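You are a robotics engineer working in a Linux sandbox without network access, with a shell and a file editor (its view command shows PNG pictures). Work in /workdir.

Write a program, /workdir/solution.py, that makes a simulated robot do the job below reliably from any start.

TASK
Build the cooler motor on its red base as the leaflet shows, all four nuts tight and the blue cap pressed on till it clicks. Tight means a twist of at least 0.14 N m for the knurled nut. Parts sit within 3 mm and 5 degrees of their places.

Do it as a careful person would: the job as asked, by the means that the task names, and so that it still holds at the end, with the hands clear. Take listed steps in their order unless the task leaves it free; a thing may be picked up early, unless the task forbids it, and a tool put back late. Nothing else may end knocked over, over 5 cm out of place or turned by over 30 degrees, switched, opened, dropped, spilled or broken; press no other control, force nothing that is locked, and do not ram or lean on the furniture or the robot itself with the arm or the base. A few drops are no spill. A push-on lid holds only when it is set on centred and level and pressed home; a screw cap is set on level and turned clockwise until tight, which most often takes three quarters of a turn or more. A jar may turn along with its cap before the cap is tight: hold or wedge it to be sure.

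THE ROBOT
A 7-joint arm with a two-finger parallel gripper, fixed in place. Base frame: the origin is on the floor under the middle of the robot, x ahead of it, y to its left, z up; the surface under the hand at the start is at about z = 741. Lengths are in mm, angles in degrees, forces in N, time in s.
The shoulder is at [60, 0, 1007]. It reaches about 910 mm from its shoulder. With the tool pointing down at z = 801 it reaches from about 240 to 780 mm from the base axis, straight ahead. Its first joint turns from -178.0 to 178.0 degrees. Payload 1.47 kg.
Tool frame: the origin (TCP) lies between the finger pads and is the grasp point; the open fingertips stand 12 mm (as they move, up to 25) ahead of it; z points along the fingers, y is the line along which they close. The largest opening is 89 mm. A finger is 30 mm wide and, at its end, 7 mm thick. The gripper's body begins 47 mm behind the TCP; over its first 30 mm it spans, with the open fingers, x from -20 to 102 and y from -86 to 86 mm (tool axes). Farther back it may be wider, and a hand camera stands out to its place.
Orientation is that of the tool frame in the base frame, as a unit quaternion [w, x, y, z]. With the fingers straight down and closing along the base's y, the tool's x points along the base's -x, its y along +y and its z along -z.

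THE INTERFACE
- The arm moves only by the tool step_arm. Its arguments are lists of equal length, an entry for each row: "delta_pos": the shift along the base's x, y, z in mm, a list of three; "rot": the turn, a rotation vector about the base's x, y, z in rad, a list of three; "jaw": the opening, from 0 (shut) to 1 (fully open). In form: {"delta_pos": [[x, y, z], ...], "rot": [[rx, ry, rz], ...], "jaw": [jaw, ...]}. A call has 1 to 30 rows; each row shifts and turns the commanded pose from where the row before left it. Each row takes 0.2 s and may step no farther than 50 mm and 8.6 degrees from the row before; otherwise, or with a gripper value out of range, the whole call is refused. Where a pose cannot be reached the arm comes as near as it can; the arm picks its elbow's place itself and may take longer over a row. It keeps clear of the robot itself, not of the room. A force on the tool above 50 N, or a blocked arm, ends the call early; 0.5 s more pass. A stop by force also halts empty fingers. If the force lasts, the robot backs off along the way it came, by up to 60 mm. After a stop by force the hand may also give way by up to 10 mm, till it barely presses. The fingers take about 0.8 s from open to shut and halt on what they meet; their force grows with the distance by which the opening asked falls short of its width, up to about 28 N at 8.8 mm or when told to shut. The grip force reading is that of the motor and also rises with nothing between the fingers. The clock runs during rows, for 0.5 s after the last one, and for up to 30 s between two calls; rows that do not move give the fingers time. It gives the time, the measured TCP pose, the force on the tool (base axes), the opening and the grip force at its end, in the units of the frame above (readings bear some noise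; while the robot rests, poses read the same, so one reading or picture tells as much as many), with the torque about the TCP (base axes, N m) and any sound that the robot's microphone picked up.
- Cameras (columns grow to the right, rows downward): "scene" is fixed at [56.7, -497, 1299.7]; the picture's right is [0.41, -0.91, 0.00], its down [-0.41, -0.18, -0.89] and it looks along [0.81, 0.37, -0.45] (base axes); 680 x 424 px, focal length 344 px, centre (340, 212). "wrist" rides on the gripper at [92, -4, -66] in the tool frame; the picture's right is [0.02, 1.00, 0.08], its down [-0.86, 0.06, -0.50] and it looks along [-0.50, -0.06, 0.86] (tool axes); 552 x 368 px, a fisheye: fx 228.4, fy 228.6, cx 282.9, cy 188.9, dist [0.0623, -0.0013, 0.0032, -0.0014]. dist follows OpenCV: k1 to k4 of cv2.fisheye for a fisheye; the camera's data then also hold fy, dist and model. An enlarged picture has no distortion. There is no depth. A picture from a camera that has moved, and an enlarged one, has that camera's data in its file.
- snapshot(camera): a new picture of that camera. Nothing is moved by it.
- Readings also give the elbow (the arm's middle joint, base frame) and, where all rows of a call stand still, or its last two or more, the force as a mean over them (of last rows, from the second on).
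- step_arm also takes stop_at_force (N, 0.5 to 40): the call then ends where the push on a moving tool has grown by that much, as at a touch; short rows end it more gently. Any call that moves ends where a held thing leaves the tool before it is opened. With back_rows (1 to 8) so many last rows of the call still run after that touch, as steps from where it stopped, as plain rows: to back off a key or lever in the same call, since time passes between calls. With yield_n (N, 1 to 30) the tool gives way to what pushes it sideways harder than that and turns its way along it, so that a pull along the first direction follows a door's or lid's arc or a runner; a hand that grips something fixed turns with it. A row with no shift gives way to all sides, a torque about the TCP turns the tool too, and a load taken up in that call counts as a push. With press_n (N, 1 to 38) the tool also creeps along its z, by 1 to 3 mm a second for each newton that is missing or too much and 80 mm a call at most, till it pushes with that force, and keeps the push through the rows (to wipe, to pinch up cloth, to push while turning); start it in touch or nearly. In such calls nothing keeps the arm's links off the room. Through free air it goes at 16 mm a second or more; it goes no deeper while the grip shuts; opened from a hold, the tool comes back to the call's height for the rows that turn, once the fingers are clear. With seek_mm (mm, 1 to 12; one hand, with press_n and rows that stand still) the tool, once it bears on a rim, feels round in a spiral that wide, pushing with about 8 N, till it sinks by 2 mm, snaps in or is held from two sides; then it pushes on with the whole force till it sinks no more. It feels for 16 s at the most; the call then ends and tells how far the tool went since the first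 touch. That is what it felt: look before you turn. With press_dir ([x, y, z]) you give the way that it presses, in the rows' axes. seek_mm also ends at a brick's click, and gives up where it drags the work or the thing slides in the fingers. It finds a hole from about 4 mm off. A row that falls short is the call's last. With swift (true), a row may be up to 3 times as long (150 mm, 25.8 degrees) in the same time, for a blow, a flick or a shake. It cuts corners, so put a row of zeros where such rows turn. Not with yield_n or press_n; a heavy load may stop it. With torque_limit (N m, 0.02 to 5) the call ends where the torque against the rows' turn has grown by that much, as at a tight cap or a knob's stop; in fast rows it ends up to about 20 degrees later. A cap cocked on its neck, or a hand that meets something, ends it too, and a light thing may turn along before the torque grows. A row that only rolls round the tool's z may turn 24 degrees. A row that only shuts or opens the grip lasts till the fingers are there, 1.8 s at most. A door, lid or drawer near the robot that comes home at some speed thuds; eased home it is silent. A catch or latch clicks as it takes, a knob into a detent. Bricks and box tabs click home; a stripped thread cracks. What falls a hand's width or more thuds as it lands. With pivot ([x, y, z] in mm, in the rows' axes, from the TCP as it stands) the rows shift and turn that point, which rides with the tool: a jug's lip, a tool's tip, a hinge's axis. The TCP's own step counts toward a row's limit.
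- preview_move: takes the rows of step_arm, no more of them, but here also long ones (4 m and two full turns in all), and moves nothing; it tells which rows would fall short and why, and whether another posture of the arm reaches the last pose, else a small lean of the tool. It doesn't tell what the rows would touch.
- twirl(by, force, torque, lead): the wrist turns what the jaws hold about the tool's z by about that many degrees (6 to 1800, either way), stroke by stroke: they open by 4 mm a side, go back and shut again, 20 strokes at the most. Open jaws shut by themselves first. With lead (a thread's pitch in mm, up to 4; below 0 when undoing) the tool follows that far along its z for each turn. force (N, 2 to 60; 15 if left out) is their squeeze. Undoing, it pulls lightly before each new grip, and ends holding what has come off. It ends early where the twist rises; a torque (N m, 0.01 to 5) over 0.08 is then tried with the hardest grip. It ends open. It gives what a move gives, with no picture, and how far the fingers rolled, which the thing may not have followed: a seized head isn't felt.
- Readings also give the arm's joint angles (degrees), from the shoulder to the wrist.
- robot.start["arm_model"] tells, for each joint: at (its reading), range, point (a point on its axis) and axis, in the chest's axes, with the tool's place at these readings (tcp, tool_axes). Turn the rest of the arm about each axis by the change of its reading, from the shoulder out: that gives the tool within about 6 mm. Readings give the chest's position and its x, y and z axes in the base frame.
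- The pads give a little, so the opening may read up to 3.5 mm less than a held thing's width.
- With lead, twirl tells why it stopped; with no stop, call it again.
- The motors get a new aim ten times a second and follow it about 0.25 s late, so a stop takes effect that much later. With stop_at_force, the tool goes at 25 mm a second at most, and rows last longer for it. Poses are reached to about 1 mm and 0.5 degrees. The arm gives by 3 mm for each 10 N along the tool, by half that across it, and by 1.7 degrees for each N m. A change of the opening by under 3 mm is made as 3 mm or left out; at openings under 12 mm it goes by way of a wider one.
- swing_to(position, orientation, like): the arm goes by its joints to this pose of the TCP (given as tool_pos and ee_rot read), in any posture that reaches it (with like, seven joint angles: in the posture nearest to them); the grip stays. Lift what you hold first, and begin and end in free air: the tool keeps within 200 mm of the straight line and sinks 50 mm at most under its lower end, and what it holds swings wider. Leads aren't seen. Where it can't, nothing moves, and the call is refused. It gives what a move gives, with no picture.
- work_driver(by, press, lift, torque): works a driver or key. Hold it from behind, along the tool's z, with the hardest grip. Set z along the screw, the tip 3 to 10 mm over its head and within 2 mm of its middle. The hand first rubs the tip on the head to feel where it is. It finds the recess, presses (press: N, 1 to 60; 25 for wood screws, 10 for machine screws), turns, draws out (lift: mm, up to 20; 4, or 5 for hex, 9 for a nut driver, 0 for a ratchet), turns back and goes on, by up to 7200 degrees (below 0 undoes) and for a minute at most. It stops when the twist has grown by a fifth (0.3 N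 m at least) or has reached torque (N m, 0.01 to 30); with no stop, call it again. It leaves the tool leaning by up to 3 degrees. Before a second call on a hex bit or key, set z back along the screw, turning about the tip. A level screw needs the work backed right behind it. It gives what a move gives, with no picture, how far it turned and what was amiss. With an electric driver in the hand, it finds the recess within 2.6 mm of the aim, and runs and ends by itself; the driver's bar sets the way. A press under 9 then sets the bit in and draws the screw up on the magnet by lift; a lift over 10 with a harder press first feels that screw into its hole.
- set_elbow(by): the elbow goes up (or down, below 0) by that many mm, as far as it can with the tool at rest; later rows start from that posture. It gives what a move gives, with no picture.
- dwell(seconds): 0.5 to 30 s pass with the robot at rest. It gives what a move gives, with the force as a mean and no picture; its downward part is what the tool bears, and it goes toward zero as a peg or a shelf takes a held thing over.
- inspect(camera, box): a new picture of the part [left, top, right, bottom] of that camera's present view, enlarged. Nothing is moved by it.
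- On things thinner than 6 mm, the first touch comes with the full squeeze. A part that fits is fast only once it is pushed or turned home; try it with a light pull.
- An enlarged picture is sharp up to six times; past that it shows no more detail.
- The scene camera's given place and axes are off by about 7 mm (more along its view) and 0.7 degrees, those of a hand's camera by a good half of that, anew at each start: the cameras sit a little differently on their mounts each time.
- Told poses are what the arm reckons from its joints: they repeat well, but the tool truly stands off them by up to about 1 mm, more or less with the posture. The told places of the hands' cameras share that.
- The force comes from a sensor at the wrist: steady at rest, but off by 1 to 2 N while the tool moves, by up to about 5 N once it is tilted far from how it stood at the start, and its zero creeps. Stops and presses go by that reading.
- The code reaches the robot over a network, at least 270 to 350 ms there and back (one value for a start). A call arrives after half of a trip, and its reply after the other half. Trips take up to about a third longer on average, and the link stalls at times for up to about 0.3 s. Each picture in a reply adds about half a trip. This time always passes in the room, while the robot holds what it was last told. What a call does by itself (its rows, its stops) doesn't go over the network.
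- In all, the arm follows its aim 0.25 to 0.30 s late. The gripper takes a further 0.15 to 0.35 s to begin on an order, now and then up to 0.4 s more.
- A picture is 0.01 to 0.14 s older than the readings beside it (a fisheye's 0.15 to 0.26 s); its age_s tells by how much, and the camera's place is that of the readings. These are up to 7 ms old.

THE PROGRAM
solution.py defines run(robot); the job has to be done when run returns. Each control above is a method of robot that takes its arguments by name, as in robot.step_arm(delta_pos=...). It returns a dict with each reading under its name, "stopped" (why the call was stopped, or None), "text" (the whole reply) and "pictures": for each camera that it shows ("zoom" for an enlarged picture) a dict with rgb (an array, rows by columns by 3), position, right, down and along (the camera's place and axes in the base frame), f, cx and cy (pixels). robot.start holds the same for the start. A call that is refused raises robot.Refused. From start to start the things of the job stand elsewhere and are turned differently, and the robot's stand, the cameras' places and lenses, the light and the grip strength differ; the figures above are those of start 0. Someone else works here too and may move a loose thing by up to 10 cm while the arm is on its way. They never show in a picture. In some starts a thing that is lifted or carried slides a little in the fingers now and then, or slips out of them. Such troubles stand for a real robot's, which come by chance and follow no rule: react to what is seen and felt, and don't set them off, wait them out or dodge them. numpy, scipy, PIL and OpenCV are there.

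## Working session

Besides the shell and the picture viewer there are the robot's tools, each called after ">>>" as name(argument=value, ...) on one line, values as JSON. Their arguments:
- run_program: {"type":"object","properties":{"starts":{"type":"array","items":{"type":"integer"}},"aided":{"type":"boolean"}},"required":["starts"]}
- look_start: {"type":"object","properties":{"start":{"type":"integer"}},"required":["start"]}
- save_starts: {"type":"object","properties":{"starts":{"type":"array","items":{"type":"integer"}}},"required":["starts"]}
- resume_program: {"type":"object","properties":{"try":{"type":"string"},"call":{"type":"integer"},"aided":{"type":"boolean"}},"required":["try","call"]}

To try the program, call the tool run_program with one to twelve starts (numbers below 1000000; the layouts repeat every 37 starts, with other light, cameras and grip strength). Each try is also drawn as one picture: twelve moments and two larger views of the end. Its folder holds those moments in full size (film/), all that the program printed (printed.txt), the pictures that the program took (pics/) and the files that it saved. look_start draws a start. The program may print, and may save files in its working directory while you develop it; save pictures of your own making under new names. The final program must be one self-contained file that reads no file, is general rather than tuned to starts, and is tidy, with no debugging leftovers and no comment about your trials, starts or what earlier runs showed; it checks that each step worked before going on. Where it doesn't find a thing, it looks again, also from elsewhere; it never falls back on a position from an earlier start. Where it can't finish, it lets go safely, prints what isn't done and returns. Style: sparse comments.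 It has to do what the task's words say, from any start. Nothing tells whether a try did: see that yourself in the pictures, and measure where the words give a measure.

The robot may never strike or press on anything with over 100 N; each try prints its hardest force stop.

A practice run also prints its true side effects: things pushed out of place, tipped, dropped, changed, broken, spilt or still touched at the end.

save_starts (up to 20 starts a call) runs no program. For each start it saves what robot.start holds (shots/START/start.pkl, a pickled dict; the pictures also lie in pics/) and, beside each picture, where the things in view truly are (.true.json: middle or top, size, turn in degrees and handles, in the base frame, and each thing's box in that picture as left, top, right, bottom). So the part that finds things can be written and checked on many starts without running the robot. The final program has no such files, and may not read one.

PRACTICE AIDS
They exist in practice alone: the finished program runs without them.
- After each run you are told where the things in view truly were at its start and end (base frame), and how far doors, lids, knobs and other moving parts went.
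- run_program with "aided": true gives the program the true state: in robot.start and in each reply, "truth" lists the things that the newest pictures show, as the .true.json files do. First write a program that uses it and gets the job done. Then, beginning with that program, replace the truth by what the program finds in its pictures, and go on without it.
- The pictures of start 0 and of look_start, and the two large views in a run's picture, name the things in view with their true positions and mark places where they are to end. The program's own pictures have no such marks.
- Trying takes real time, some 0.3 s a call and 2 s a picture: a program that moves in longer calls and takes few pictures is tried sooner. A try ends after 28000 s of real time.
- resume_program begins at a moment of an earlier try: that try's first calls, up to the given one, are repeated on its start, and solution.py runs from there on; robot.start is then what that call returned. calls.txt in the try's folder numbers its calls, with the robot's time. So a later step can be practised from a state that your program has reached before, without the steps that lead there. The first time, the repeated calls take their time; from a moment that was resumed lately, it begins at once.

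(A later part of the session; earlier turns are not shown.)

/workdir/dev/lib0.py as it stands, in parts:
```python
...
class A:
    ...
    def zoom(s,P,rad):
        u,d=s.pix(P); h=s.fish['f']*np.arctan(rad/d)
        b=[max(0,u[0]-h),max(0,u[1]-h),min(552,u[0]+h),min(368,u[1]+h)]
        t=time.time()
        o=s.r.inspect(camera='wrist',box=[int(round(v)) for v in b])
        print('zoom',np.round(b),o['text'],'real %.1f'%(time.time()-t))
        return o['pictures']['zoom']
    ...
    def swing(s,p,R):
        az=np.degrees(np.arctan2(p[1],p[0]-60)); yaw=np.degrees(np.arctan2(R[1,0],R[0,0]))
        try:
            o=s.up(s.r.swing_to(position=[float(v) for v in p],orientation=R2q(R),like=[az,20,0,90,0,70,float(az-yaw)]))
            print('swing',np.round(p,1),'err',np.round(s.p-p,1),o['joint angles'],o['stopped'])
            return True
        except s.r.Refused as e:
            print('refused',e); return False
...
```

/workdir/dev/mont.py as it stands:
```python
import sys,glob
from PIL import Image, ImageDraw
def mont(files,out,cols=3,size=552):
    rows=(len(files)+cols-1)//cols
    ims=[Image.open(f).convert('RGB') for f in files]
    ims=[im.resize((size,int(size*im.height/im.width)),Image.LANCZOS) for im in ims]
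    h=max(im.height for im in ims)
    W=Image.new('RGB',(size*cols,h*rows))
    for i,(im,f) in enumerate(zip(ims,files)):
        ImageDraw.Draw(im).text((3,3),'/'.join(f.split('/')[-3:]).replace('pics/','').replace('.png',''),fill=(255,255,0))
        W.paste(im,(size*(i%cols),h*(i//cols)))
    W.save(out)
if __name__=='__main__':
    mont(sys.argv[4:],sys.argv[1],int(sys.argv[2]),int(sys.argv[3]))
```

View /workdir/pics/a.png

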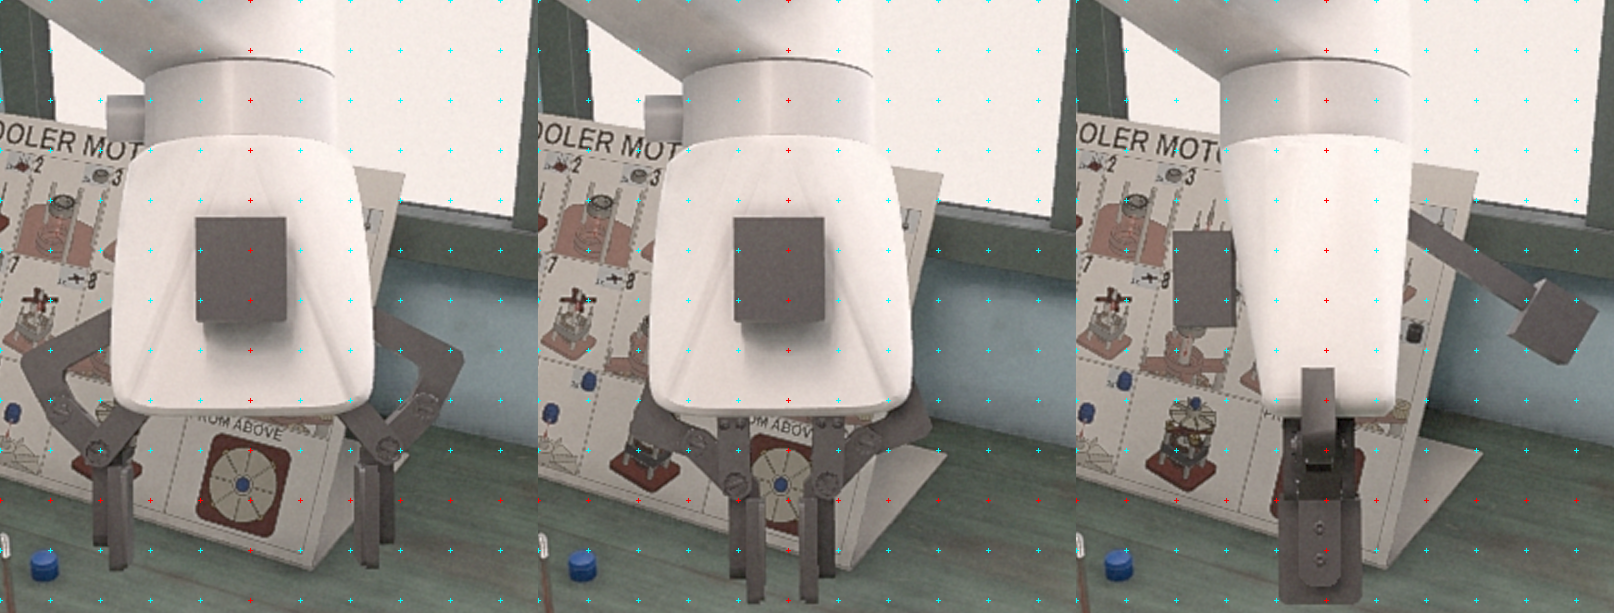

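```bash
cd /workdir && head -28 runs/007_start0/printed.txt
```

```text
swing [600   0 930] err [ 0.2 -0.4  0.3] [1.2, 15.2, -1.4, 103.9, 0.4, 61.0, -0.4] None
still [599.8, 0.5, 930.0] [0.0, 1.0, 0.001, -0.001] [0.4, 0.0, 0.0] 88.7 0.0
[0.2 0.  0. ] [0. 0. 0.] 1 cum [-0.4  0.5  0. ] inc [-0.2  0.   0. ] rot [0.  0.1 0.1]
[0.2 0.  0. ] [0. 0. 0.] 1 cum [-0.6  0.5  0. ] inc [-0.2  0.   0. ] rot [0.  0.1 0.1]
[0.2 0.  0. ] [0. 0. 0.] 1 cum [ 0.6 -0.3  0.1] inc [ 1.2 -0.8  0.1] rot [0.  0.1 0.1]
[0.2 0.  0. ] [0. 0. 0.] 1 cum [ 0.3 -0.3  0.1] inc [-0.3  0.   0. ] rot [0.  0.1 0.1]
[0.2 0.  0. ] [0. 0. 0.] 1 cum [ 0.1 -0.3  0.1] inc [-0.2  0.   0. ] rot [0.  0.1 0.1]
[0.2 0.  0. ] [0. 0. 0.] 1 cum [-0.1 -0.3  0.1] inc [-0.2  0.   0. ] rot [0.  0.1 0.1]
[0.  0.6 0. ] [0. 0. 0.] 1 cum [ 0.5  0.5 -0.1] inc [ 0.6  0.8 -0.2] rot [0.  0.1 0.1]
[0.  0.6 0. ] [0. 0. 0.] 1 cum [ 0.4 -0.3 -0.1] inc [-0.1 -0.8  0. ] rot [0.  0.1 0.1]
[0.  0.6 0. ] [0. 0. 0.] 1 cum [-0.1  0.1  0.1] inc [-0.5  0.4  0.2] rot [0.  0.1 0.1]
[0.  0.6 0. ] [0. 0. 0.] 1 cum [-0.1 -0.6  0. ] inc [ 0.  -0.7 -0.1] rot [0.  0.1 0.1]
[  0.   0. -10.] [0. 0. 0.] 1 cum [-0.2  0.3  0.4] inc [-0.1  0.9  0.4] rot [0.  0.1 0.1]
[ 0.  0. 10.] [0. 0. 0.] 1 cum [ 0.1 -0.6  0.4] inc [ 0.3 -0.9  0. ] rot [0.  0.1 0.1]
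[  0.   0. -10.] [0. 0. 0.] 1 cum [-0.3  0.1  0.1] inc [-0.4  0.7 -0.3] rot [0.  0.1 0.1]
[ 0.  0. 10.] [0. 0. 0.] 1 cum [ 0.1  0.3 -0.2] inc [ 0.4  0.2 -0.3] rot [0.  0.1 0.1]
[  0.   0. -10.] [0. 0. 0.] 1 cum [-0.1  0.2  0.1] inc [-0.2 -0.1  0.3] rot [0.  0.1 0.1]
[ 0.  0. 10.] [0. 0. 0.] 1 cum [-0.  -0.1  0.1] inc [ 0.1 -0.3  0. ] rot [0.  0.1 0.1]
[  0.   0. -10.] [0. 0. 0.] 1 cum [-0.4 -0.1 -0.1] inc [-0.4  0.  -0.2] rot [0.  0.1 0.1]
[ 0.  0. 10.] [0. 0. 0.] 1 cum [0.2 0.5 0.1] inc [0.6 0.6 0.2] rot [0.  0.1 0.1]
[ 0.  0. -2.] [0. 0. 0.] 1 cum [-0.   0.4 -0.3] inc [-0.2 -0.1 -0.4] rot [0.  0.2 0.1]
[ 0.  0. -2.] [0. 0. 0.] 1 cum [ 0.1  0.5 -0.1] inc [0.1 0.1 0.2] rot [0.  0.2 0.1]
[ 0.  0. -2.] [0. 0. 0.] 1 cum [-0.   0.3 -0.1] inc [-0.1 -0.2  0. ] rot [0.  0.2 0.1]
[ 0.  0. -2.] [0. 0. 0.] 1 cum [0.2 0.3 0.1] inc [0.2 0.  0.2] rot [0.  0.2 0.1]
[ 0.  0. -2.] [0. 0. 0.] 1 cum [0.1 0.3 0. ] inc [-0.1  0.  -0.1] rot [0.  0.2 0.1]
[ 0.  0. -2.] [0. 0. 0.] 1 cum [0.1 0.4 0. ] inc [0.  0.1 0. ] rot [0.  0.2 0.1]
[  0.   0. -10.] [0. 0. 0.] 10 cum [-0.3  0.   0.1] inc [-0.4 -0.4  0.1] rot [0.  0.2 0.1]
[ 0.  0. 10.] [0. 0. 0.] 10 cum [-0.2  0.   0. ] inc [ 0.1  0.  -0.1] rot [0.  0.1 0.1]
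```

```bash
mkdir -p /workdir/src && cd /workdir && cat > src/a_geom.py <<'EOF'
"""Builds the cooler motor: finds the parts with the wrist camera and fits them in the leaflet's order."""
import cv2
import numpy as np
from scipy import ndimage
from scipy.optimize import least_squares
from scipy.spatial.transform import Rotation

UP = np.array([0.0, 0.0, 1.0])


class Trouble(Exception):
    """A step that did not work."""


# ---------------------------------------------------------------- geometry

def unit(v):
    return v / (np.linalg.norm(v, axis=-1, keepdims=True) + 1e-12)


def norm(v):
    return float(np.linalg.norm(v))


def wrap(angle, period=360.0):
    return (angle + period / 2) % period - period / 2


def turn(axis, degrees):
    return Rotation.from_rotvec(np.radians(degrees) * np.asarray(axis, float)).as_matrix()


def from_rotvec(w):
    return Rotation.from_rotvec(w).as_matrix()


def rotvec(R):
    return Rotation.from_matrix(R).as_rotvec()


def heading(v):
    return float(np.degrees(np.arctan2(v[1], v[0])))


def along(degrees):
    return np.array([np.cos(np.radians(degrees)), np.sin(np.radians(degrees)), 0.0])


def at_height(p, z):
    return np.array([p[0], p[1], z], float)


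def aligning(a, b):
    """The smallest rotation that takes direction a to direction b."""
    w = np.cross(a, b)
    return from_rotvec(unit(w) * np.arctan2(norm(w), a @ b))


def tool_axes(yaw, lean=0.0):
    """Fingers down with the camera towards yaw; lean swings the fingertips towards the camera's side."""
    return turn(UP, yaw) @ turn([0, 1, 0], -lean) @ np.diag([1.0, -1.0, -1.0])


class Pose:
    """Place, axes and scale of a thing."""

    def __init__(self, p, R=None, s=1.0):
        self.p = np.array(p, float)
        self.R = np.eye(3) if R is None else np.array(R, float)
        self.s = s

    def __call__(self, points):
        return self.s * np.asarray(points, float) @ self.R.T + self.p

    def __matmul__(self, other):
        return Pose(self(other.p), self.R @ other.R, self.s * other.s)

    def inverse(self):
        return Pose(-self.R.T @ self.p / self.s, self.R.T, 1 / self.s)

    def shifted(self, d):
        return Pose(self.p + d, self.R, self.s)

    @property
    def yaw(self):
        return heading(self.R[:, 0])

    @property
    def tilt(self):
        return float(np.degrees(np.arccos(np.clip(self.R[2, 2], -1, 1))))


def upright(p, yaw=0.0, s=1.0):
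    return Pose(p, turn(UP, yaw), s)

EOF
cat > src/b_fit.py <<'EOF'

# ---------------------------------------------------------------- pictures and edge fitting

def sample(image, uv):
    uv = np.asarray(uv, np.float32)
    return cv2.remap(image, uv[..., 0], uv[..., 1], cv2.INTER_LINEAR, borderMode=cv2.BORDER_CONSTANT)


class View:
    """An enlarged wrist picture, with the pose of the tool and of the camera on it."""

    def __init__(self, picture, tool, mount, width):
        self.rgb = picture["rgb"].astype(np.float32)
        self.f = picture["f"]
        self.c = np.array([picture["cx"], picture["cy"]]) - 0.5
        self.tool, self.mount, self.width = tool, mount, width
        self.slopes = {}

    @property
    def camera(self):
        return self.tool @ self.mount

    def project(self, points):
        q = self.camera.inverse()(points)
        return self.c + self.f * q[..., :2] / np.maximum(q[..., 2:], 1.0)

    def ray(self, uv):
        q = (np.asarray(uv, float) - self.c) / self.f
        return unit(np.concatenate([q, np.ones_like(q[..., :1])], -1)) @ self.camera.R.T

    def on_plane(self, uv, z):
        d, eye = self.ray(uv), self.camera.p
        return eye + d * (z - eye[2]) / np.minimum(d[..., 2:], -0.05)

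    def pixels_per_mm(self, point):
        return self.f / max(self.camera.inverse()(point)[2], 1.0)

    def shows(self, points, margin=3):
        """Which points lie in the picture and not behind the hand."""
        uv = self.project(points)
        seen = np.all((uv > margin) & (uv < np.array(self.rgb.shape[1::-1]) - 1 - margin), axis=-1)
        local = self.tool.inverse()(points)
        for low, high in hand_boxes(self.width):
            seen &= ~behind_box(self.mount.p, local, low, high)
        return seen

    def slope(self, blur):
        blur = max(1.0, round(blur * 2) / 2)
        if blur not in self.slopes:
            soft = cv2.GaussianBlur(self.rgb, (0, 0), blur)
            gx = cv2.Scharr(soft, cv2.CV_32F, 1, 0, scale=1 / 32)
            gy = cv2.Scharr(soft, cv2.CV_32F, 0, 1, scale=1 / 32)
            floor = (0.5 + 0.012 * soft.mean(2)) * 1.5 / np.hypot(blur, 1.1)
            strength = np.sqrt((gx * gx + gy * gy).mean(2) + floor ** 2)
            self.slopes[blur] = gx, gy, strength.astype(np.float32)
        return self.slopes[blur]

    def response(self, uv, normal, sign, blur):
        """The slope across edges at uv (edges by samples): as it is, and as a share of the whole slope."""
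        gx, gy, strength = self.slope(blur)
        g = sample(gx, uv) * normal[:, None, :1] + sample(gy, uv) * normal[:, None, 1:]
        value = np.sqrt((g * g).mean(-1))
        wrong = np.einsum("ijk,ik->ij", g, sign) > 0
        value = np.where(wrong, -value, value)
        return value, value / np.maximum(sample(strength, uv), 0.1)


def behind_box(eye, points, low, high):
    d = points - eye
    d = np.where(np.abs(d) < 1e-9, 1e-9, d)
    a, b = (low - eye) / d, (high - eye) / d
    near, far = np.minimum(a, b).max(-1), np.maximum(a, b).min(-1)
    return (near < far) & (far > 0) & (near < 1)


def behind_cylinder(eye, points, x, y, r, z0, z1):
    d = points - eye
    e = eye[:2] - (x, y)
    a, b = (d[:, :2] ** 2).sum(1) + 1e-9, d[:, :2] @ e
    disc = b * b - a * (e @ e - r * r)
    root = np.sqrt(np.maximum(disc, 0))
    dz = np.where(np.abs(d[:, 2]) < 1e-9, 1e-9, d[:, 2])
    t0, t1 = (z0 - eye[2]) / dz, (z1 - eye[2]) / dz
    near = np.maximum((-b - root) / a, np.minimum(t0, t1))
    far = np.minimum((-b + root) / a, np.maximum(t0, t1))
    return (disc > 0) & (near < far) & (far > 0) & (near < 1)


def finger_tip(width):
    """How far the fingertips stand ahead of the TCP at this opening."""
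    return float(np.sqrt(55.0 ** 2 - (width / 2 - 8.9) ** 2) - 30.0)


def hand_boxes(width):
    """Pads, finger backs and linkage as boxes in the tool frame."""
    h, tip = width / 2, finger_tip(width)
    side = [(15.5, h, h + 7.5, tip - 41, tip), (9, h + 7, h + 15, tip - 41, tip - 6),
            (15.5, h + 2, h + 20, tip - 56, tip - 41), (8, h + 18, h + 33, tip - 66, tip - 50),
            (8, h + 18, min(h + 51, 88), -85, tip - 62)]
    return [(np.array([-x, min(k * y0, k * y1), z0]), np.array([x, max(k * y0, k * y1), z1]))
            for x, y0, y1, z0, z1 in side for k in (1, -1)]


# An edge's sign is the way that the colour changes from its outer to its inner side.
BRIGHT, DARK, ANY = (1, 1, 1), (-1, -1, -1), (0, 0, 0)
RED, NOT_RED, BLUE = (1, -1, 0), (-1, 1, 0), (-1, 0, 1)


def ring(r, z, sign, at=(0, 0), n=40, arc=(0, 360)):
    """Edge samples are rows of point, tangent, outward direction and sign."""
    a = np.radians(arc[0] + (np.arange(n) + 0.5) * (arc[1] - arc[0]) / n)
    out = np.stack([np.cos(a), np.sin(a), 0 * a], 1)
    return np.hstack([out * r + (*at, z), np.cross(UP, out), out, np.tile(sign, (n, 1))])


def line(p, q, out, sign, n=10):
    p, q = np.array(p, float), np.array(q, float)
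    t = (np.arange(n)[:, None] + 0.5) / n
    return np.hstack([p + t * (q - p), np.tile([*unit(q - p), *out, *sign], (n, 1))])


def repeated(count, *edges):
    edges = np.vstack(edges)
    return np.vstack([np.hstack([edges[:, i:i + 3] @ turn(UP, 360 * k / count).T for i in (0, 3, 6)]
                                + [edges[:, 9:]]) for k in range(count)])


class Shape:
    """Edges of a thing, cylinders whose outlines show (walls) and cylinders that hide edges (solids)."""

    def __init__(self, edges, walls=(), solids=()):
        self.edges, self.walls, self.solids = np.vstack(edges), list(walls), list(solids)
        self.middle = np.array([0, 0, self.edges[:, 2].mean()])

    def seen_in(self, view, pose):
        eye = pose.inverse()(view.camera.p)
        rows = [self.edges]
        for x, y, r, z0, z1, sign in self.walls:
            d = eye[:2] - (x, y)
            if norm(d) > r + 0.15 * abs(eye[2] - z1):
                for k in (1, -1):
                    out = along(heading(d) + k * np.degrees(np.arccos(r / norm(d))))
                    rows.append(line(out * r + (x, y, z0), out * r + (x, y, z1), out, sign))
        rows = np.vstack(rows)
        for x, y, r, z0, z1 in self.solids:
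            rows = rows[~behind_cylinder(eye, rows[:, :3], x, y, r - 0.15, z0 + 0.15, z1 - 0.15)]
        total = max(len(rows), 1)
        rows = rows[view.shows(pose(rows[:, :3] + 0.4 * rows[:, 6:9]))]
        points = pose(rows[:, :3])
        uv = view.project(points)
        tangent = unit(view.project(points + 0.1 * rows[:, 3:6] @ pose.R.T) - uv)
        normal = np.stack([-tangent[:, 1], tangent[:, 0]], 1)
        outward = view.project(points + 0.1 * rows[:, 6:9] @ pose.R.T) - uv
        normal *= np.where((normal * outward).sum(1) < 0, -1, 1)[:, None]
        return points, uv, normal.astype(np.float32), rows[:, 9:].astype(np.float32), len(rows) / total


def search(view, shape, poses, reach):
    """The best of these poses, each also shifted in the picture by up to reach mm, and its score."""
    best = -1.0, poses[0]
    for pose in poses:
        middle = pose(shape.middle)
        span = reach * view.pixels_per_mm(middle)
        step = max(1.5, span / 20)
        _, uv, normal, sign, share = shape.seen_in(view, pose)
        if len(uv) < 8:
            continue
        grid = np.arange(-int(span / step), int(span / step) + 1) * step
        shifts = np.stack(np.meshgrid(grid, grid), -1).reshape(-1, 2)
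        scores = view.response(uv[:, None] + shifts, normal, sign, 0.6 * step)[1].mean(0) * min(1, share / 0.5)
        k = int(scores.argmax())
        if scores[k] > best[0]:
            found = view.on_plane(view.project(middle) + shifts[k], middle[2])
            best = float(scores[k]), pose.shifted(found - middle)
    return best


def edge_offsets(view, uv, normal, sign, reach):
    """For each edge sample, how many pixels along its normal the picture's edge lies, and how clear it is."""
    t = np.linspace(-reach, reach, 2 * int(min(reach * 2, 14)) + 1)
    value, share = view.response(uv[:, None] + t[:, None] * normal[:, None], normal, sign, reach / 6)
    peak = (value[:, 1:-1] >= value[:, :-2]) & (value[:, 1:-1] > value[:, 2:]) & (value[:, 1:-1] > 0)
    merit = np.sqrt(np.abs(value)) * share ** 2 * np.exp(-(t / reach) ** 2)
    k = (merit[:, 1:-1] * peak).argmax(1) + 1
    i = np.arange(len(uv))
    a, b, c = value[i, k - 1], value[i, k], value[i, k + 1]
    fine = np.clip(0.5 * (a - c) / np.minimum(a - 2 * b + c, -1e-6), -1, 1)
    return t[k] + fine * (t[1] - t[0]), peak[i, k - 1] * np.clip(share[i, k], 0, 1) ** 4


def fit(views, shape, start, sigma, frame=np.eye(3), reach=1.0):
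    """Moves the shape onto the pictures' edges. sigma limits shift (mm), turn (degrees) and scale, in frame's axes.

    The pose that comes back has a score: the share of its visible edges that were found.
    """
    sigma = np.maximum(np.array(sigma, float) * [1, 1, 1, *np.radians([1, 1, 1]), 1], 1e-7)
    pose, total = Pose(start.p, start.R, start.s), np.zeros(7)
    pose.score = pose.share = 0.0
    for scale in (1, 1, 0.6, 0.35, 0.2, 0.1, 0):
        middle = pose(shape.middle)
        rows, errors, weights, limits, shares = [], [], [], [], []
        for view in views:
            points, uv, normal, sign, share = shape.seen_in(view, pose)
            shares.append(share)
            if len(uv) < 8:
                continue
            density = view.pixels_per_mm(middle)
            window = max(2.5, 0.3 * density, reach * scale * density)
            error, weight = edge_offsets(view, uv, normal, sign, window)
            g = np.stack([((view.project(points + 0.1 * e) - uv) * normal).sum(1) * 10 for e in np.eye(3)], 1)
            arm = points - middle
            rows.append(np.hstack([g @ frame, np.cross(arm, g) @ frame, (g * arm).sum(1, keepdims=True)]))
            errors.append(error), weights.append(weight), limits.append(np.full(len(uv), window))
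        if not rows:
            return pose
        J, error, weight, window = np.vstack(rows) * sigma, *map(np.concatenate, (errors, weights, limits))
        x = np.zeros(7)
        for soft in (0.6, 0.3, 0.2, 0.2):
            w = weight / (1 + ((error - J @ x) / (soft * window)) ** 2) ** 2
            x = np.linalg.solve(J.T @ (J * w[:, None]) + np.eye(7), J.T @ (w * error) - total)
        left = (error - J @ x) / window
        total += x
        x *= sigma
        R, s = from_rotvec(frame @ x[3:6]) @ pose.R, pose.s * (1 + x[6])
        pose = Pose(middle + frame @ x[:3] - s * R @ shape.middle, R, s)
        pose.score = float(np.mean(np.sqrt(weight) * np.exp(-(left / 0.55) ** 2)))
        pose.share = float(np.mean(shares))
    return pose

EOF
cat > dev/cal1.py <<'EOF'
exec(open('/workdir/src/a_geom.py').read()); exec(open('/workdir/src/b_fit.py').read())
import pickle
np.set_printoptions(suppress=True,precision=2,linewidth=160)
st,log=pickle.load(open('/workdir/runs/006_start0/cal.pkl','rb'))
def q2R(q): return Rotation.from_quat([q[1],q[2],q[3],q[0]]).as_matrix()
def cam(p): 
    return Pose(p['position'],Rotation.from_matrix(np.array([p['right'],p['down'],p['along']]).T).as_matrix())
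poses=[([580,60,960],y,0,0) for y in (0,40,80,120,160,-40,-80,-120,-160)]
poses+=[(p,0,0,0) for p in ([500,60,960],[660,60,960],[580,-60,960],[580,200,960],[580,60,1060],[580,120,900],[580,-220,980],[700,160,900])]
poses+=[([580,60,980],0,25,0),([700,60,980],0,35,0),([580,60,980],0,-20,0),([580,60,980],0,0,25),([580,60,980],0,0,-25),([580,60,980],90,25,0),([580,60,980],-90,25,0),([580,60,960],0,0,0)]
cmd=[Pose(p,tool_axes(y,t)@turn([1,0,0],r)) for p,y,t,r in poses]
ms=[Pose(o['tool_pos'],q2R(o['ee_rot'])).inverse()@cam(z) for i,n,o,z in log]
mount=Pose(np.mean([m.p for m in ms],0),Rotation.from_matrix([m.R for m in ms]).mean().as_matrix())
if __name__=='__main__':
    print('mount',mount.p,'scatter vs reading',np.std([m.p for m in ms],0),np.degrees(np.std([rotvec(m.R@mount.R.T) for m in ms],0)))
    last=-1
    for i,n,o,z in log:
        if i!=last and i<12 or i<1:
            t=cam(z)@mount.inverse()
            print(i,'camtool-cmd',t.p-cmd[i].p,np.degrees(rotvec(t.R@cmd[i].R.T)),'read-cmd',o['tool_pos']-cmd[i].p,np.degrees(rotvec(q2R(o['ee_rot'])@cmd[i].R.T)))
        last=i
EOF
python3 dev/cal1.py
```

```text
mount [ 91.37  -4.8  -65.96] scatter vs reading [0.13 0.15 0.17] [0.05 0.05 0.04]
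0 camtool-cmd [-0.31 -0.29 -0.04] [ 0.18  0.02 -0.13] read-cmd [-0.2 -0.3 -0.1] [ 0.23  0.   -0.11]
0 camtool-cmd [-0.31 -0.29 -0.13] [ 0.18  0.03 -0.13] read-cmd [-0.2 -0.3 -0.1] [ 0.23  0.   -0.11]
0 camtool-cmd [-0.31 -0.29 -0.03] [ 0.18  0.03 -0.13] read-cmd [-0.2 -0.3 -0.1] [ 0.23  0.   -0.11]
0 camtool-cmd [-0.31 -0.29 -0.04] [ 0.18  0.02 -0.13] read-cmd [-0.2 -0.3 -0.1] [ 0.23  0.   -0.11]
1 camtool-cmd [-0.31 -0.12 -0.45] [ 0.03  0.04 -0.05] read-cmd [-0.2 -0.3 -0.2] [ 0.    0.   -0.01]
2 camtool-cmd [-0.18 -0.27 -0.2 ] [ 0.02 -0.04 -0.11] read-cmd [-0.2 -0.2 -0.2] [ 0.    0.   -0.14]
3 camtool-cmd [-0.31 -0.11 -0.3 ] [-0.04 -0.13  0.07] read-cmd [-0.2 -0.2 -0.1] [-0.06 -0.1   0.1 ]
4 camtool-cmd [-0.29 -0.27 -0.22] [ 0.02 -0.17  0.03] read-cmd [-0.2 -0.4 -0.2] [-0.04 -0.23 -0.04]
5 camtool-cmd [-0.14  0.2  -0.14] [ 0.11 -0.07  0.15] read-cmd [-0.2  0.1 -0.1] [ 0.11 -0.04  0.23]
6 camtool-cmd [-0.12 -0.04 -0.07] [ 0.08 -0.11  0.23] read-cmd [-0.1  0.   0. ] [ 0.01 -0.16  0.23]
7 camtool-cmd [ 0.03 -0.3   0.09] [ 0.02 -0.17  0.07] read-cmd [ 0.1 -0.4  0. ] [ 0.02 -0.26  0.1 ]
8 camtool-cmd [-0.27  0.18  0.08] [ 0.02 -0.16  0.27] read-cmd [-0.1  0.4  0.2] [-0.07 -0.25  0.28]
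9 camtool-cmd [-0.15 -0.03  0.33] [ 0.13  0.07 -0.08] read-cmd [0.1 0.1 0.2] [ 0.11  0.   -0.11]
10 camtool-cmd [-0.03 -0.2   0.46] [0.03 0.14 0.02] read-cmd [-0.2 -0.4  0.5] [0.   0.11 0.  ]
11 camtool-cmd [ 0.05 -0.5  -0.02] [0.01 0.16 0.01] read-cmd [-0.1 -0.6 -0.1] [0.   0.11 0.  ]
```

```bash
cd /workdir && cat > dev/cal2.py <<'EOF'
exec(open('/workdir/dev/cal1.py').read().split("if __name__")[0])
SP=Shape([ring(5.9,0,BRIGHT),ring(4.1,0,DARK)])
BE=Shape([ring(14.6,0,BRIGHT),ring(12.9,0,DARK),ring(8.7,0,BRIGHT)])
TIP=Shape([ring(1.9,0,BRIGHT)])
HOLE=Shape([ring(3.7,0,DARK)])
pts=[(BE,[785,108,751],'b1'),(BE,[722,193,751],'b2')]+[(SP,[x,y,778],'sp') for x,y in [(576,204),(550,153),(573,112),(546,93),(600,196),(623,168),(601,108),(599,78)]]
pts+=[(HOLE,np.array([531,-167,774])+45.9*along(-93+45+90*k),'stator') for k in range(4)]
obs=[]
for i,n,o,z in log:
    v=View(z,cam(z)@mount.inverse(),mount,88.7)
    for j,(sh,P,nm) in enumerate(pts):
        if nm!=n: continue
        sc,p=search(v,sh,[Pose(P)],8)
        p=fit([v],sh,p,[3,3,0,0,0,0,.05])
        if p.score>.75 and p.share>.99: obs.append((i,j,v,v.project(p.p),p.s))
print(len(obs))
I=sorted(set(o[0] for o in obs)); N=len(pts)
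rd={o[0]:o[2].tool for o in obs}
def D(x): return Pose(x[:3],from_rotvec(np.radians(x[3:6])))
for name,base in (('cmd',cmd),('read',rd)):
  for sp,sr in ((.001,.001),(.4,.1)):
    def res(x):
        m=mount@D(x[:6]); P=x[6:6+3*N].reshape(-1,3); E=x[6+3*N:].reshape(-1,6)
        C={i:(Pose(base[i].p+E[k,:3]*sp,from_rotvec(np.radians(E[k,3:]*sr))@base[i].R)@m).inverse() for k,i in enumerate(I)}
        r=[]
        for i,j,v,uv,s in obs:
            q=C[i](P[j]); r+=list((q[:2]/q[2]-(uv-v.c)/v.f)*q[2]/.05)
        return np.r_[r,E.ravel()]
    x0=np.r_[np.zeros(6),np.ravel([p[1] for p in pts]),np.zeros(6*len(I))]
    s=least_squares(res,x0,loss='soft_l1',f_scale=3,max_nfev=15)
    print(name,sp,'mount',(mount@D(s.x[:6])).p-mount.p,s.x[3:6],'rms mm',np.sqrt(np.mean(s.fun[:2*len(obs)]**2))*.05, 'P-truth',(s.x[6:6+3*N]-x0[6:6+3*N]).reshape(-1,3).mean(0))
    if sp>.1:
        E=s.x[6+3*N:].reshape(-1,6)*([sp]*3+[sr]*3); print(E.std(0))
        if name=='cmd': E0=E
        else:
            for k,i in enumerate(I): print(poses[i],E0[k],E[k])
            pickle.dump(((mount@D(s.x[:6])).__dict__,mount.__dict__),open('/workdir/dev/mount0.pkl','wb'))
EOF
time python3 dev/cal2.py
```

```text
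88
cmd 0.001 mount [1.16 2.1  4.24] [ 0.02 -0.21  0.37] rms mm 0.5504522636485664 P-truth [ 0.39  0.41 -0.39]
cmd 0.4 mount [0.73 1.53 2.85] [ 0.14 -0.12  0.39] rms mm 0.26484821501089906 P-truth [0.29 0.31 0.02]
[0.16 0.16 0.09 0.05 0.04 0.04]
read 0.001 mount [1.4  1.99 3.7 ] [ 0.05 -0.19  0.36] rms mm 0.2770132551649119 P-truth [ 0.35  0.57 -0.18]
read 0.4 mount [1.08 2.12 3.43] [ 0.11 -0.2   0.41] rms mm 0.14080450948793322 P-truth [ 0.24  0.42 -0.1 ]
[0.14 0.12 0.12 0.04 0.04 0.03]
([580, 60, 960], 0, 0, 0) [-0.21  0.15 -0.11  0.04  0.04 -0.09] [-0.09 -0.04 -0.11 -0.01  0.03 -0.02]
([580, 60, 960], 40, 0, 0) [-0.13 -0.01  0.07 -0.02  0.03 -0.03] [-0.05 -0.14  0.17 -0.07  0.02 -0.  ]
([580, 60, 960], 80, 0, 0) [-0.13 -0.15 -0.   -0.04  0.05 -0.05] [-0.07 -0.08  0.08 -0.05  0.05  0.01]
([580, 60, 960], 120, 0, 0) [-0.05 -0.14 -0.09 -0.06  0.04  0.07] [-0.04 -0.1   0.1  -0.06  0.03  0.04]
([580, 60, 960], 160, 0, 0) [-0.14 -0.1  -0.16 -0.04  0.04  0.06] [-0.14 -0.07 -0.   -0.06  0.03  0.08]
([580, 60, 960], -40, 0, 0) [-0.04 -0.01 -0.02 -0.    0.01  0.  ] [-0.04 -0.11 -0.06 -0.03  0.02 -0.02]
([580, 60, 960], -80, 0, 0) [-0.09  0.11  0.04  0.03  0.01  0.03] [-0.03 -0.02 -0.01 -0.    0.01 -0.  ]
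([580, 60, 960], -120, 0, 0) [ 0.06 -0.07  0.01 -0.02 -0.02 -0.02] [-0.06  0.02 -0.02 -0.    0.02  0.01]
([580, 60, 960], -160, 0, 0) [-0.07  0.16  0.02  0.04  0.01  0.04] [ 0.01 -0.02  0.01 -0.01 -0.01  0.  ]
([500, 60, 960], 0, 0, 0) [-0.21  0.13 -0.08  0.05  0.05 -0.05] [-0.05  0.08 -0.05  0.02  0.01 -0.01]
([660, 60, 960], 0, 0, 0) [-0.13 -0.25  0.18 -0.11  0.06 -0.03] [-0.02 -0.12 -0.05 -0.04  0.01 -0.05]
([580, -60, 960], 0, 0, 0) [-0.13 -0.23  0.18 -0.07  0.04 -0.  ] [-0.13  0.1   0.04  0.01  0.03 -0.02]
([580, 200, 960], 0, 0, 0) [ 0.03  0.06 -0.03  0.01 -0.01  0.  ] [ 0.03 -0.01 -0.01 -0.   -0.01  0.  ]
([580, 60, 1060], 0, 0, 0) [-0.23  0.24 -0.06  0.09  0.07 -0.06] [-0.05  0.03 -0.04  0.01  0.02 -0.02]
([580, 120, 900], 0, 0, 0) [ 0.1  -0.03 -0.05 -0.   -0.01  0.  ] [ 0.02 -0.21  0.02 -0.03 -0.   -0.  ]
([580, -220, 980], 0, 0, 0) [-0.13  0.11  0.11  0.03  0.04  0.  ] [-0.15  0.14  0.11  0.04  0.04  0.  ]
([700, 160, 900], 0, 0, 0) [ 0.26 -0.14 -0.2  -0.01 -0.06  0.02] [ 0.39 -0.13 -0.4   0.01 -0.1   0.03]
([580, 60, 980], 0, 25, 0) [ 0.24 -0.31  0.06 -0.1  -0.05  0.01] [ 0.27 -0.08 -0.09 -0.   -0.06  0.02]
([700, 60, 980], 0, 35, 0) [ 0.13  0.18  0.06  0.05 -0.04 -0.  ] [ 0.24  0.03  0.03  0.01 -0.06 -0.02]
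([580, 60, 980], 0, -20, 0) [-0.12  0.03  0.06 -0.01  0.03 -0.03] [-0.33 -0.    0.19 -0.05  0.08 -0.08]
([580, 60, 980], 0, 0, 25) [-0.1  -0.06 -0.05 -0.02  0.03  0.01] [-0.13  0.09  0.03  0.03  0.03  0.03]
([580, 60, 980], 0, 0, -25) [ 0.21 -0.03 -0.07  0.01 -0.05  0.05] [-0.06 -0.27  0.28 -0.13  0.02 -0.  ]
([580, 60, 980], 90, 25, 0) [-0.05  0.23 -0.04  0.05  0.02  0.03] [-0.14  0.26 -0.05  0.06  0.04  0.05]
([580, 60, 980], -90, 25, 0) [-0.08 -0.22  0.05 -0.08  0.03 -0.02] [ 0.09 -0.21  0.13 -0.07 -0.02  0.  ]
([580, 60, 960], 0, 0, 0) [ 0.39 -0.32  0.07 -0.09 -0.08  0.04] [ 0.01 -0.07 -0.07 -0.02  0.   -0.02]
real	0m20.169s
user	0m19.624s
sys	0m1.698s
```

```bash
cd /workdir && python3 - <<'EOF'
s=open('dev/cal2.py').read()
s=s.replace("s=least_squares(res,x0,loss='soft_l1',f_scale=3,max_nfev=15)","s=least_squares(res,x0,method='lm')")
s=s.replace("(('cmd',cmd),('read',rd))","(('cmd',cmd),('mix',{i:Pose(cmd[i].p,rd[i].R) for i in rd}),('read',rd))")
s=s.replace("if name=='cmd': E0=E\n        else:","if name=='mix': E0=E\n        elif name=='read':")
s=s.replace("if p.score>.75 and p.share>.99","st_.setdefault(nm,[]).append((sc,p.score,p.s))\n        if p.score>.6 and p.share>.99").replace("obs=[]","obs=[];st_={}")
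s=s.replace("print(len(obs))","print(len(obs))\nfor k,v in st_.items(): print(k,len(v),np.percentile(v,[10,50,90],axis=0).T.round(3).tolist())")
s=s.replace("for k,i in enumerate(I): print(poses[i],E0[k],E[k])","print(np.percentile(np.abs(s.fun[:2*len(obs)])*.05,[50,80,90,95,100]))")
open('dev/cal2.py','w').write(s)
EOF
python3 dev/cal2.py;  f=(runs/006_start0/pics/*zoom.png); python3 dev/mont.py pics/a.png 4 330 ${f[@]:0:8}
```

```text
119
b2 16 [[0.785, 0.825, 0.924], [0.806, 0.826, 0.899], [1.021, 1.031, 1.033]]
sp 184 [[0.763, 0.89, 0.987], [0.38, 0.492, 0.734], [0.967, 1.01, 1.062]]
stator 60 [[0.585, 0.985, 0.995], [0.379, 0.963, 0.977], [0.943, 0.965, 0.997]]
b1 13 [[0.798, 0.882, 0.967], [0.867, 0.896, 0.936], [1.022, 1.031, 1.033]]
cmd 0.001 mount [1.79 2.21 4.99] [-0.09 -0.24  0.36] rms mm 0.4755251398041909 P-truth [-41.35 -60.49 226.81]
cmd 0.4 mount [1.15 2.46 4.57] [ 0.02 -0.29  0.4 ] rms mm 0.017375063693937303 P-truth [  88.15  129.84 -481.61]
[0.18 0.25 0.19 0.08 0.07 0.09]
mix 0.001 mount [1.53 2.21 5.21] [ 0.   -0.24  0.39] rms mm 0.2081916228146785 P-truth [  479.63   696.26 -2590.53]
mix 0.4 mount [1.1  2.4  4.78] [ 0.08 -0.26  0.39] rms mm 0.01623120097907642 P-truth [  19.25   28.22 -103.31]
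[0.15 0.2  0.2  0.02 0.03 0.02]
read 0.001 mount [1.3  2.44 5.03] [ 0.06 -0.26  0.4 ] rms mm 0.10235428242839849 P-truth [-58.13 -84.92 316.15]
read 0.4 mount [1.19 2.42 5.01] [ 0.07 -0.25  0.37] rms mm 0.01618267279467562 P-truth [  650.67   958.66 -3553.76]
[0.11 0.08 0.14 0.02 0.02 0.01]
[0.01 0.02 0.03 0.04 0.05]
```

View /workdir/pics/a.png

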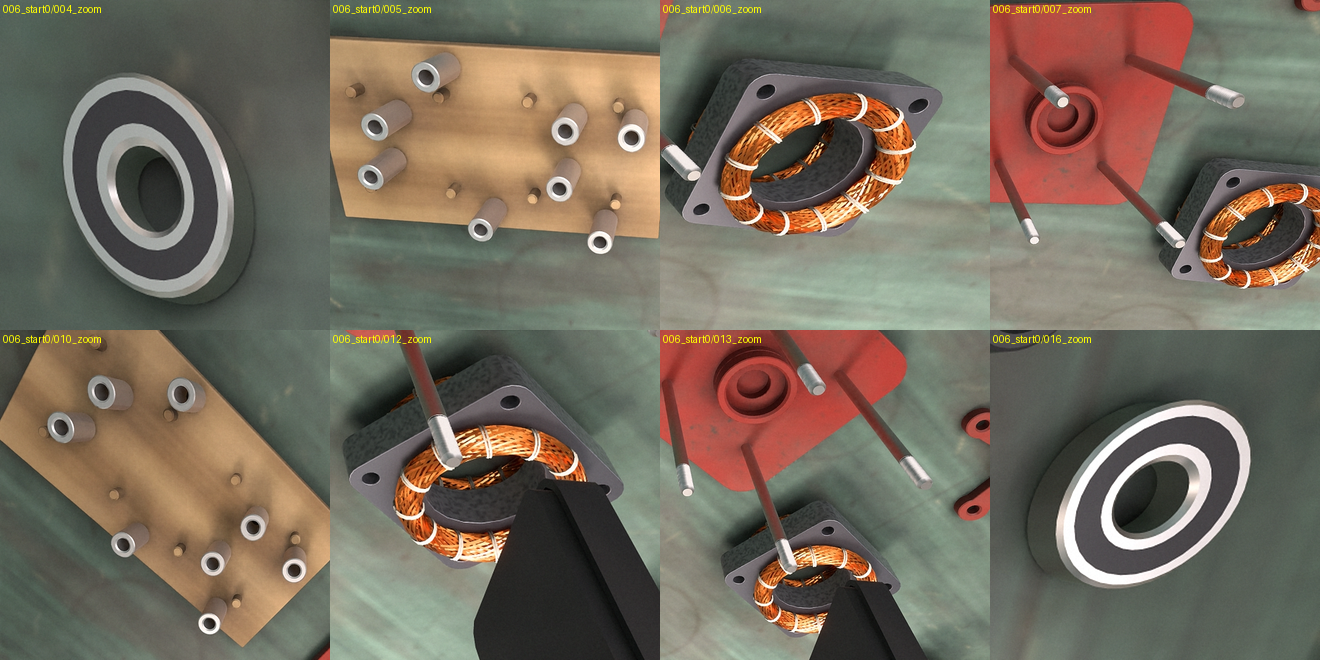

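```bash
cd /workdir && cat > dev/e4.py <<'EOF'
def run(robot):
    a=A(robot)
    tg={'nut':([689,57,747],18),'cap':([727,-26,750],20),'sleeve':([751,147,750],20),'spacer':([550,153,765],22),'bearing':([722,193,746],22),'seat':([597,-34,755],32),
        'tip':([565,-67,838],16),'rotor':([522,-324,775],42),'rtop':([522,-324,862],18),'hub':([673,-199,748],30),'fan':([672,-339,751],62),'stator':([531,-167,762],66),'bracket':([673,-199,748],62),'base':([597,-34,790],100)}
    log=[]
    for n,(c,rad) in tg.items():
        az=np.degrees(np.arctan2(c[1],c[0]-60))
        d=200 if n in('tip','rtop') else 290
        for yaw,tilt in [(0,30),(0,50),(70,8),(-70,8),(170,15),(175,35)]:
            R=Rot.from_euler('ZYZ',[az,-tilt,yaw],degrees=True).as_matrix()@np.diag([1.,-1,-1])
            dd=d
            while True:
                p=np.array(c)-dd*(R@a.Rc[:,2])-R@a.tc
                if p[2]>925 and (p+R@a.tc)[2]>925: break
                dd+=10
            if not a.swing(p,R): continue
            robot.dwell(seconds=.5)
            log.append((n,a.zoom(c,rad)))
    pickle.dump(log,open('parts.pkl','wb'))
    print('\n'*2000)
EOF
cat dev/lib0.py dev/e4.py > solution.py
```

```text
(no output)
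```

>>> run_program(starts=[0], aided=true)

```text
start 0: the program ran to its end; ended at 416 s after 248 calls; force stops 0; side effects: none; picture: runs/008_start0/film.png
truly, at the start (base frame, mm): motor base middle [597.0, -34.0, 793.0], turned -88.0 degrees; sealed bearing middle [785.0, 108.0, 746.0], turned -67.0 degrees; sealed bearing middle [722.0, 193.0, 746.0], turned -78.0 degrees; stud spacer middle [576.0, 204.0, 764.0], turned -118.0 degrees; stud spacer middle [550.0, 153.0, 764.0], turned 134.0 degrees; stud spacer middle [573.0, 112.0, 764.0], turned -122.0 degrees; stud spacer middle [546.0, 93.0, 764.0], turned 80.0 degrees; stud spacer middle [600.0, 196.0, 764.0], turned 86.0 degrees; stud spacer middle [623.0, 168.0, 764.0], turned 132.0 degrees; stud spacer middle [601.0, 108.0, 764.0], turned 9.0 degrees; stud spacer middle [599.0, 78.0, 764.0], turned 132.0 degrees; rewound stator middle [531.0, -167.0, 762.0], turned -93.0 degrees; motor rotor middle [522.0, -324.0, 806.0], turned -114.0 degrees; bearing bracket middle [673.0, -199.0, 748.0], turned -123.0 degrees; shaft sleeve middle [751.0, 147.0, 750.0], turned -81.0 degrees; cooling fan middle [672.0, -339.0, 751.0], turned -68.0 degrees
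truly, at the end (base frame, mm): motor base middle [597.0, -34.0, 793.0], turned -88.0 degrees; sealed bearing middle [785.0, 108.0, 746.0], turned -67.0 degrees; sealed bearing middle [722.0, 193.0, 746.0], turned -78.0 degrees; stud spacer middle [576.0, 204.0, 764.0], turned -118.0 degrees; stud spacer middle [550.0, 153.0, 764.0], turned 134.0 degrees; stud spacer middle [573.0, 112.0, 764.0], turned -122.0 degrees; stud spacer middle [546.0, 93.0, 764.0], turned 80.0 degrees; stud spacer middle [600.0, 196.0, 764.0], turned 86.0 degrees; stud spacer middle [623.0, 168.0, 764.0], turned 132.0 degrees; stud spacer middle [601.0, 108.0, 764.0], turned 9.0 degrees; stud spacer middle [599.0, 78.0, 764.0], turned 132.0 degrees; rewound stator middle [531.0, -167.0, 762.0], turned -93.0 degrees; motor rotor middle [522.0, -324.0, 806.0], turned -114.0 degrees; bearing bracket middle [673.0, -199.0, 748.0], turned -123.0 degrees; shaft sleeve middle [751.0, 147.0, 750.0], turned -81.0 degrees; cooling fan middle [672.0, -339.0, 751.0], turned -68.0 degrees
 ] [-0.3, 2.5, -10.4, 115.5, 1.7, 54.2, 62.0] None
zoom [207. 114. 359. 265.] 3.41 times; it has an f, cx and cy of its own real 1.0
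swing [503.6   3.9 955. ] err [ 0.  -0.2  0.1] [33.7, -16.4, -31.7, 138.2, -15.1, 41.6, -154.3] None
zoom [207. 113. 359. 264.] 3.42 times; it has an f, cx and cy of its own real 0.8
swing [415.    9.3 927.7] err [ 0.1 -0.2 -0.8] [42.6, -54.1, -47.5, 167.1, -74.5, 38.3, -117.8] None
zoom [216. 122. 351. 257.] 3.89 times; it has an f, cx and cy of its own real 0.9
```

```bash
cd /workdir && cat > dev/dims.py <<'EOF'
exec(open('/workdir/dev/cal1.py').read().split("if __name__")[0])
mc,mt=[Pose(d['p'],d['R']) for d in pickle.load(open('/workdir/dev/mount0.pkl','rb'))]
log=pickle.load(open('/workdir/runs/008_start0/parts.pkl','rb'))
V={}
for n,z in log: V.setdefault(n,[]).append(View(z,cam(z)@mt.inverse(),mc,88.7))
init={'nut':([689,57,753],[ring(8.3,0,BRIGHT)],11,(741,756)),'cap':([727,-26,759],[ring(8,0,ANY)],12,(740,762)),'sleeve':([751,147,758.5],[ring(9,0,ANY),ring(6.5,-.7,DARK)],11,(740,761)),
'spacer':([550,153,778],[ring(5.9,0,BRIGHT),ring(3.3,-.9,DARK)],8,(749,780)),'bearing':([722,193,751],[ring(13.3,0,DARK),ring(8.9,0,BRIGHT)],17,(740,753)),
'seat':([597,-34,762],[ring(19,0,BRIGHT),ring(16.5,0,DARK)],22,(745,767)),'tip':([565.7,-67.6,846],[ring(2,0,BRIGHT)],4,(840,849)),'rotor':([522,-324,787],[ring(21,0,BRIGHT)],24,(752,795)),
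'rtop':([522,-324,870.5],[ring(4.6,0,BRIGHT)],7.5,(864,873)),'hub':([673,-199,754.5],[ring(19,0,BRIGHT),ring(16.5,0,DARK)],22,(740,757)),'fan':([672,-339,762],[ring(14,0,BRIGHT),ring(6.5,-.7,DARK)],53,(740,764))}
if __name__=='__main__':
  for n,(c,e,rmax,(za,zb)) in init.items():
    sh=Shape(e); vs=V[n]
    sc,p=search(vs[0],sh,[Pose(c)],2.5)
    p=fit(vs,sh,p,[3,3,3,0,0,0,.1],reach=1.5)
    print(n,len(vs),p.p,round(p.s,3),round(p.score,2))
    rs=np.arange(1,rmax,.1); zs=np.arange(za,zb,.1); H=np.zeros((len(zs),len(rs))); S=H.copy()
    a=np.radians(np.arange(0,360,10)); o=np.stack([np.cos(a),np.sin(a),0*a],1)
    for v in vs:
        P=at_height(p.p,0)+o[:,None,None]*rs[None,None,:,None]+UP*zs[None,:,None,None]
        uv=v.project(P); t=unit(v.project(p.p+o*5+np.cross(UP,o)*.1)-v.project(p.p+o*5)); nn=np.stack([-t[:,1],t[:,0]],1)
        nn*=np.sign(((v.project(p.p+o)-v.project(p.p))*nn).sum(1))[:,None]
        for k in range(len(zs)):
            val,shr=v.response(uv[:,k],nn.astype('f4'),np.ones((36,3),'f4'),1.5)
            H[k]+=(np.sqrt(np.abs(val))*shr**4).mean(0); S[k]+=shr.mean(0)
    H/=len(vs);S/=len(vs)
    pk=np.argwhere((H==ndimage.maximum_filter(H,(11,7))))
    pk=sorted(pk,key=lambda k:-H[tuple(k)])[:7]
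    print('   ',' | '.join('r%.1f z%.1f h%.1f s%+.1f'%(rs[j],zs[i]-741,H[i,j],S[i,j]) for i,j in pk))
  from PIL import Image
  W=Image.new('RGB',(5*330,3*330))
  for k,n in enumerate(V): W.paste(Image.fromarray(V[n][-1].rgb.astype('u1')).resize((330,330),Image.LANCZOS),(330*(k%5),330*(k//5)))
  W.save('/workdir/pics/a.png')
EOF
python3 dev/dims.py
```

```text
nut 6 [689.8   57.06 752.85] 1.075 0.61
    r3.3 z11.1 h4.1 s-1.0 | r8.9 z12.0 h3.5 s+0.9 | r4.0 z12.0 h3.3 s-0.7 | r9.8 z0.2 h1.3 s-0.4 | r3.1 z6.1 h1.1 s-0.3 | r1.4 z7.0 h1.1 s-0.2 | r9.4 z6.8 h1.0 s+0.2
cap 6 [727.81 -25.71 756.55] 1.155 0.52
    r9.2 z15.8 h2.5 s+0.8 | r10.9 z11.6 h1.5 s+0.2 | r10.7 z0.4 h1.1 s-0.2 | r9.5 z11.1 h0.5 s+0.3 | r8.7 z-1.0 h0.5 s+0.2 | r1.1 z5.9 h0.4 s-0.2 | r7.8 z20.1 h0.4 s+0.2
sleeve 6 [751.77 146.72 758.33] 1.032 0.43
    r6.4 z16.9 h1.9 s-0.9 | r9.3 z17.0 h1.4 s+0.1 | r9.3 z0.0 h0.9 s-0.5 | r8.0 z14.5 h0.9 s+0.0 | r6.0 z12.6 h0.7 s-0.3 | r9.5 z11.0 h0.7 s-0.3 | r9.4 z12.4 h0.7 s-0.2
spacer 6 [550.39 153.31 777.75] 0.999 0.56
    r3.3 z35.9 h4.4 s-1.0 | r6.3 z36.2 h3.2 s+0.9 | r4.0 z36.8 h2.8 s-0.6 | r4.2 z33.9 h1.8 s-0.2 | r5.0 z35.2 h1.6 s+0.1 | r3.2 z30.2 h1.4 s-0.1 | r6.3 z32.7 h1.4 s+0.1
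bearing 5 [722.03 193.32 751.05] 0.983 0.55
    r13.1 z9.8 h4.0 s-1.0 | r8.7 z9.8 h4.0 s+1.0 | r6.1 z8.4 h3.9 s-1.0 | r15.4 z8.7 h3.3 s+1.0 | r14.8 z9.8 h2.9 s+0.8 | r14.8 z7.4 h2.8 s+0.5 | r6.9 z9.8 h2.5 s-0.7
seat 6 [598.15 -34.31 764.23] 0.999 0.19
    r16.3 z25.9 h1.8 s-0.7 | r16.3 z24.6 h1.8 s-0.7 | r8.5 z18.4 h1.5 s-0.4 | r20.3 z25.8 h1.5 s+0.6 | r15.4 z25.1 h1.5 s-0.5 | r8.5 z19.8 h1.3 s-0.2 | r8.7 z22.1 h1.0 s-0.1
tip 6 [566.59 -66.91 846.18] 0.969 0.65
    r1.9 z105.1 h3.9 s+1.0 | r2.9 z103.6 h1.8 s+0.3 | r3.0 z101.4 h1.1 s+0.1 | r3.0 z100.8 h1.1 s+0.2 | r1.8 z101.8 h1.0 s+0.0 | r2.3 z100.5 h0.9 s+0.1 | r2.3 z99.5 h0.8 s+0.1
rotor 6 [ 522.23 -325.23  783.15] 1.001 0.25
    r21.2 z39.8 h2.3 s+0.7 | r21.3 z38.1 h1.8 s+0.6 | r21.3 z36.9 h1.6 s+0.3 | r20.0 z41.0 h1.4 s+0.4 | r20.0 z39.3 h1.4 s+0.4 | r21.2 z35.2 h1.4 s+0.3 | r22.5 z35.8 h1.4 s+0.4
rtop 6 [ 522.12 -324.34  870.67] 0.951 0.68
    r4.4 z129.7 h3.6 s+0.9 | r5.9 z128.2 h2.3 s+0.0 | r4.4 z127.4 h1.2 s+0.4 | r4.5 z125.9 h1.0 s+0.4 | r6.0 z123.4 h0.9 s-0.3 | r4.3 z124.1 h0.8 s+0.2 | r5.5 z131.8 h0.7 s-0.0
hub 6 [ 673.7  -198.55  754.86] 1.042 0.55
    r17.1 z13.8 h2.5 s-1.0 | r15.7 z12.6 h2.4 s-0.7 | r20.3 z13.3 h2.3 s+0.7 | r9.6 z4.2 h2.1 s-0.3 | r9.8 z1.8 h1.5 s-0.2 | r20.6 z5.7 h1.4 s-0.0 | r9.7 z0.1 h1.4 s+0.0
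fan 6 [ 672.86 -339.37  761.78] 1.026 0.46
    r6.1 z20.4 h4.7 s-1.0 | r50.5 z2.5 h4.2 s+0.9 | r14.5 z21.0 h3.2 s+1.0 | r5.7 z12.3 h1.2 s-0.4 | r6.2 z0.8 h1.0 s-0.1 | r5.7 z9.6 h0.9 s-0.3 | r6.8 z-0.7 h0.9 s-0.1
```

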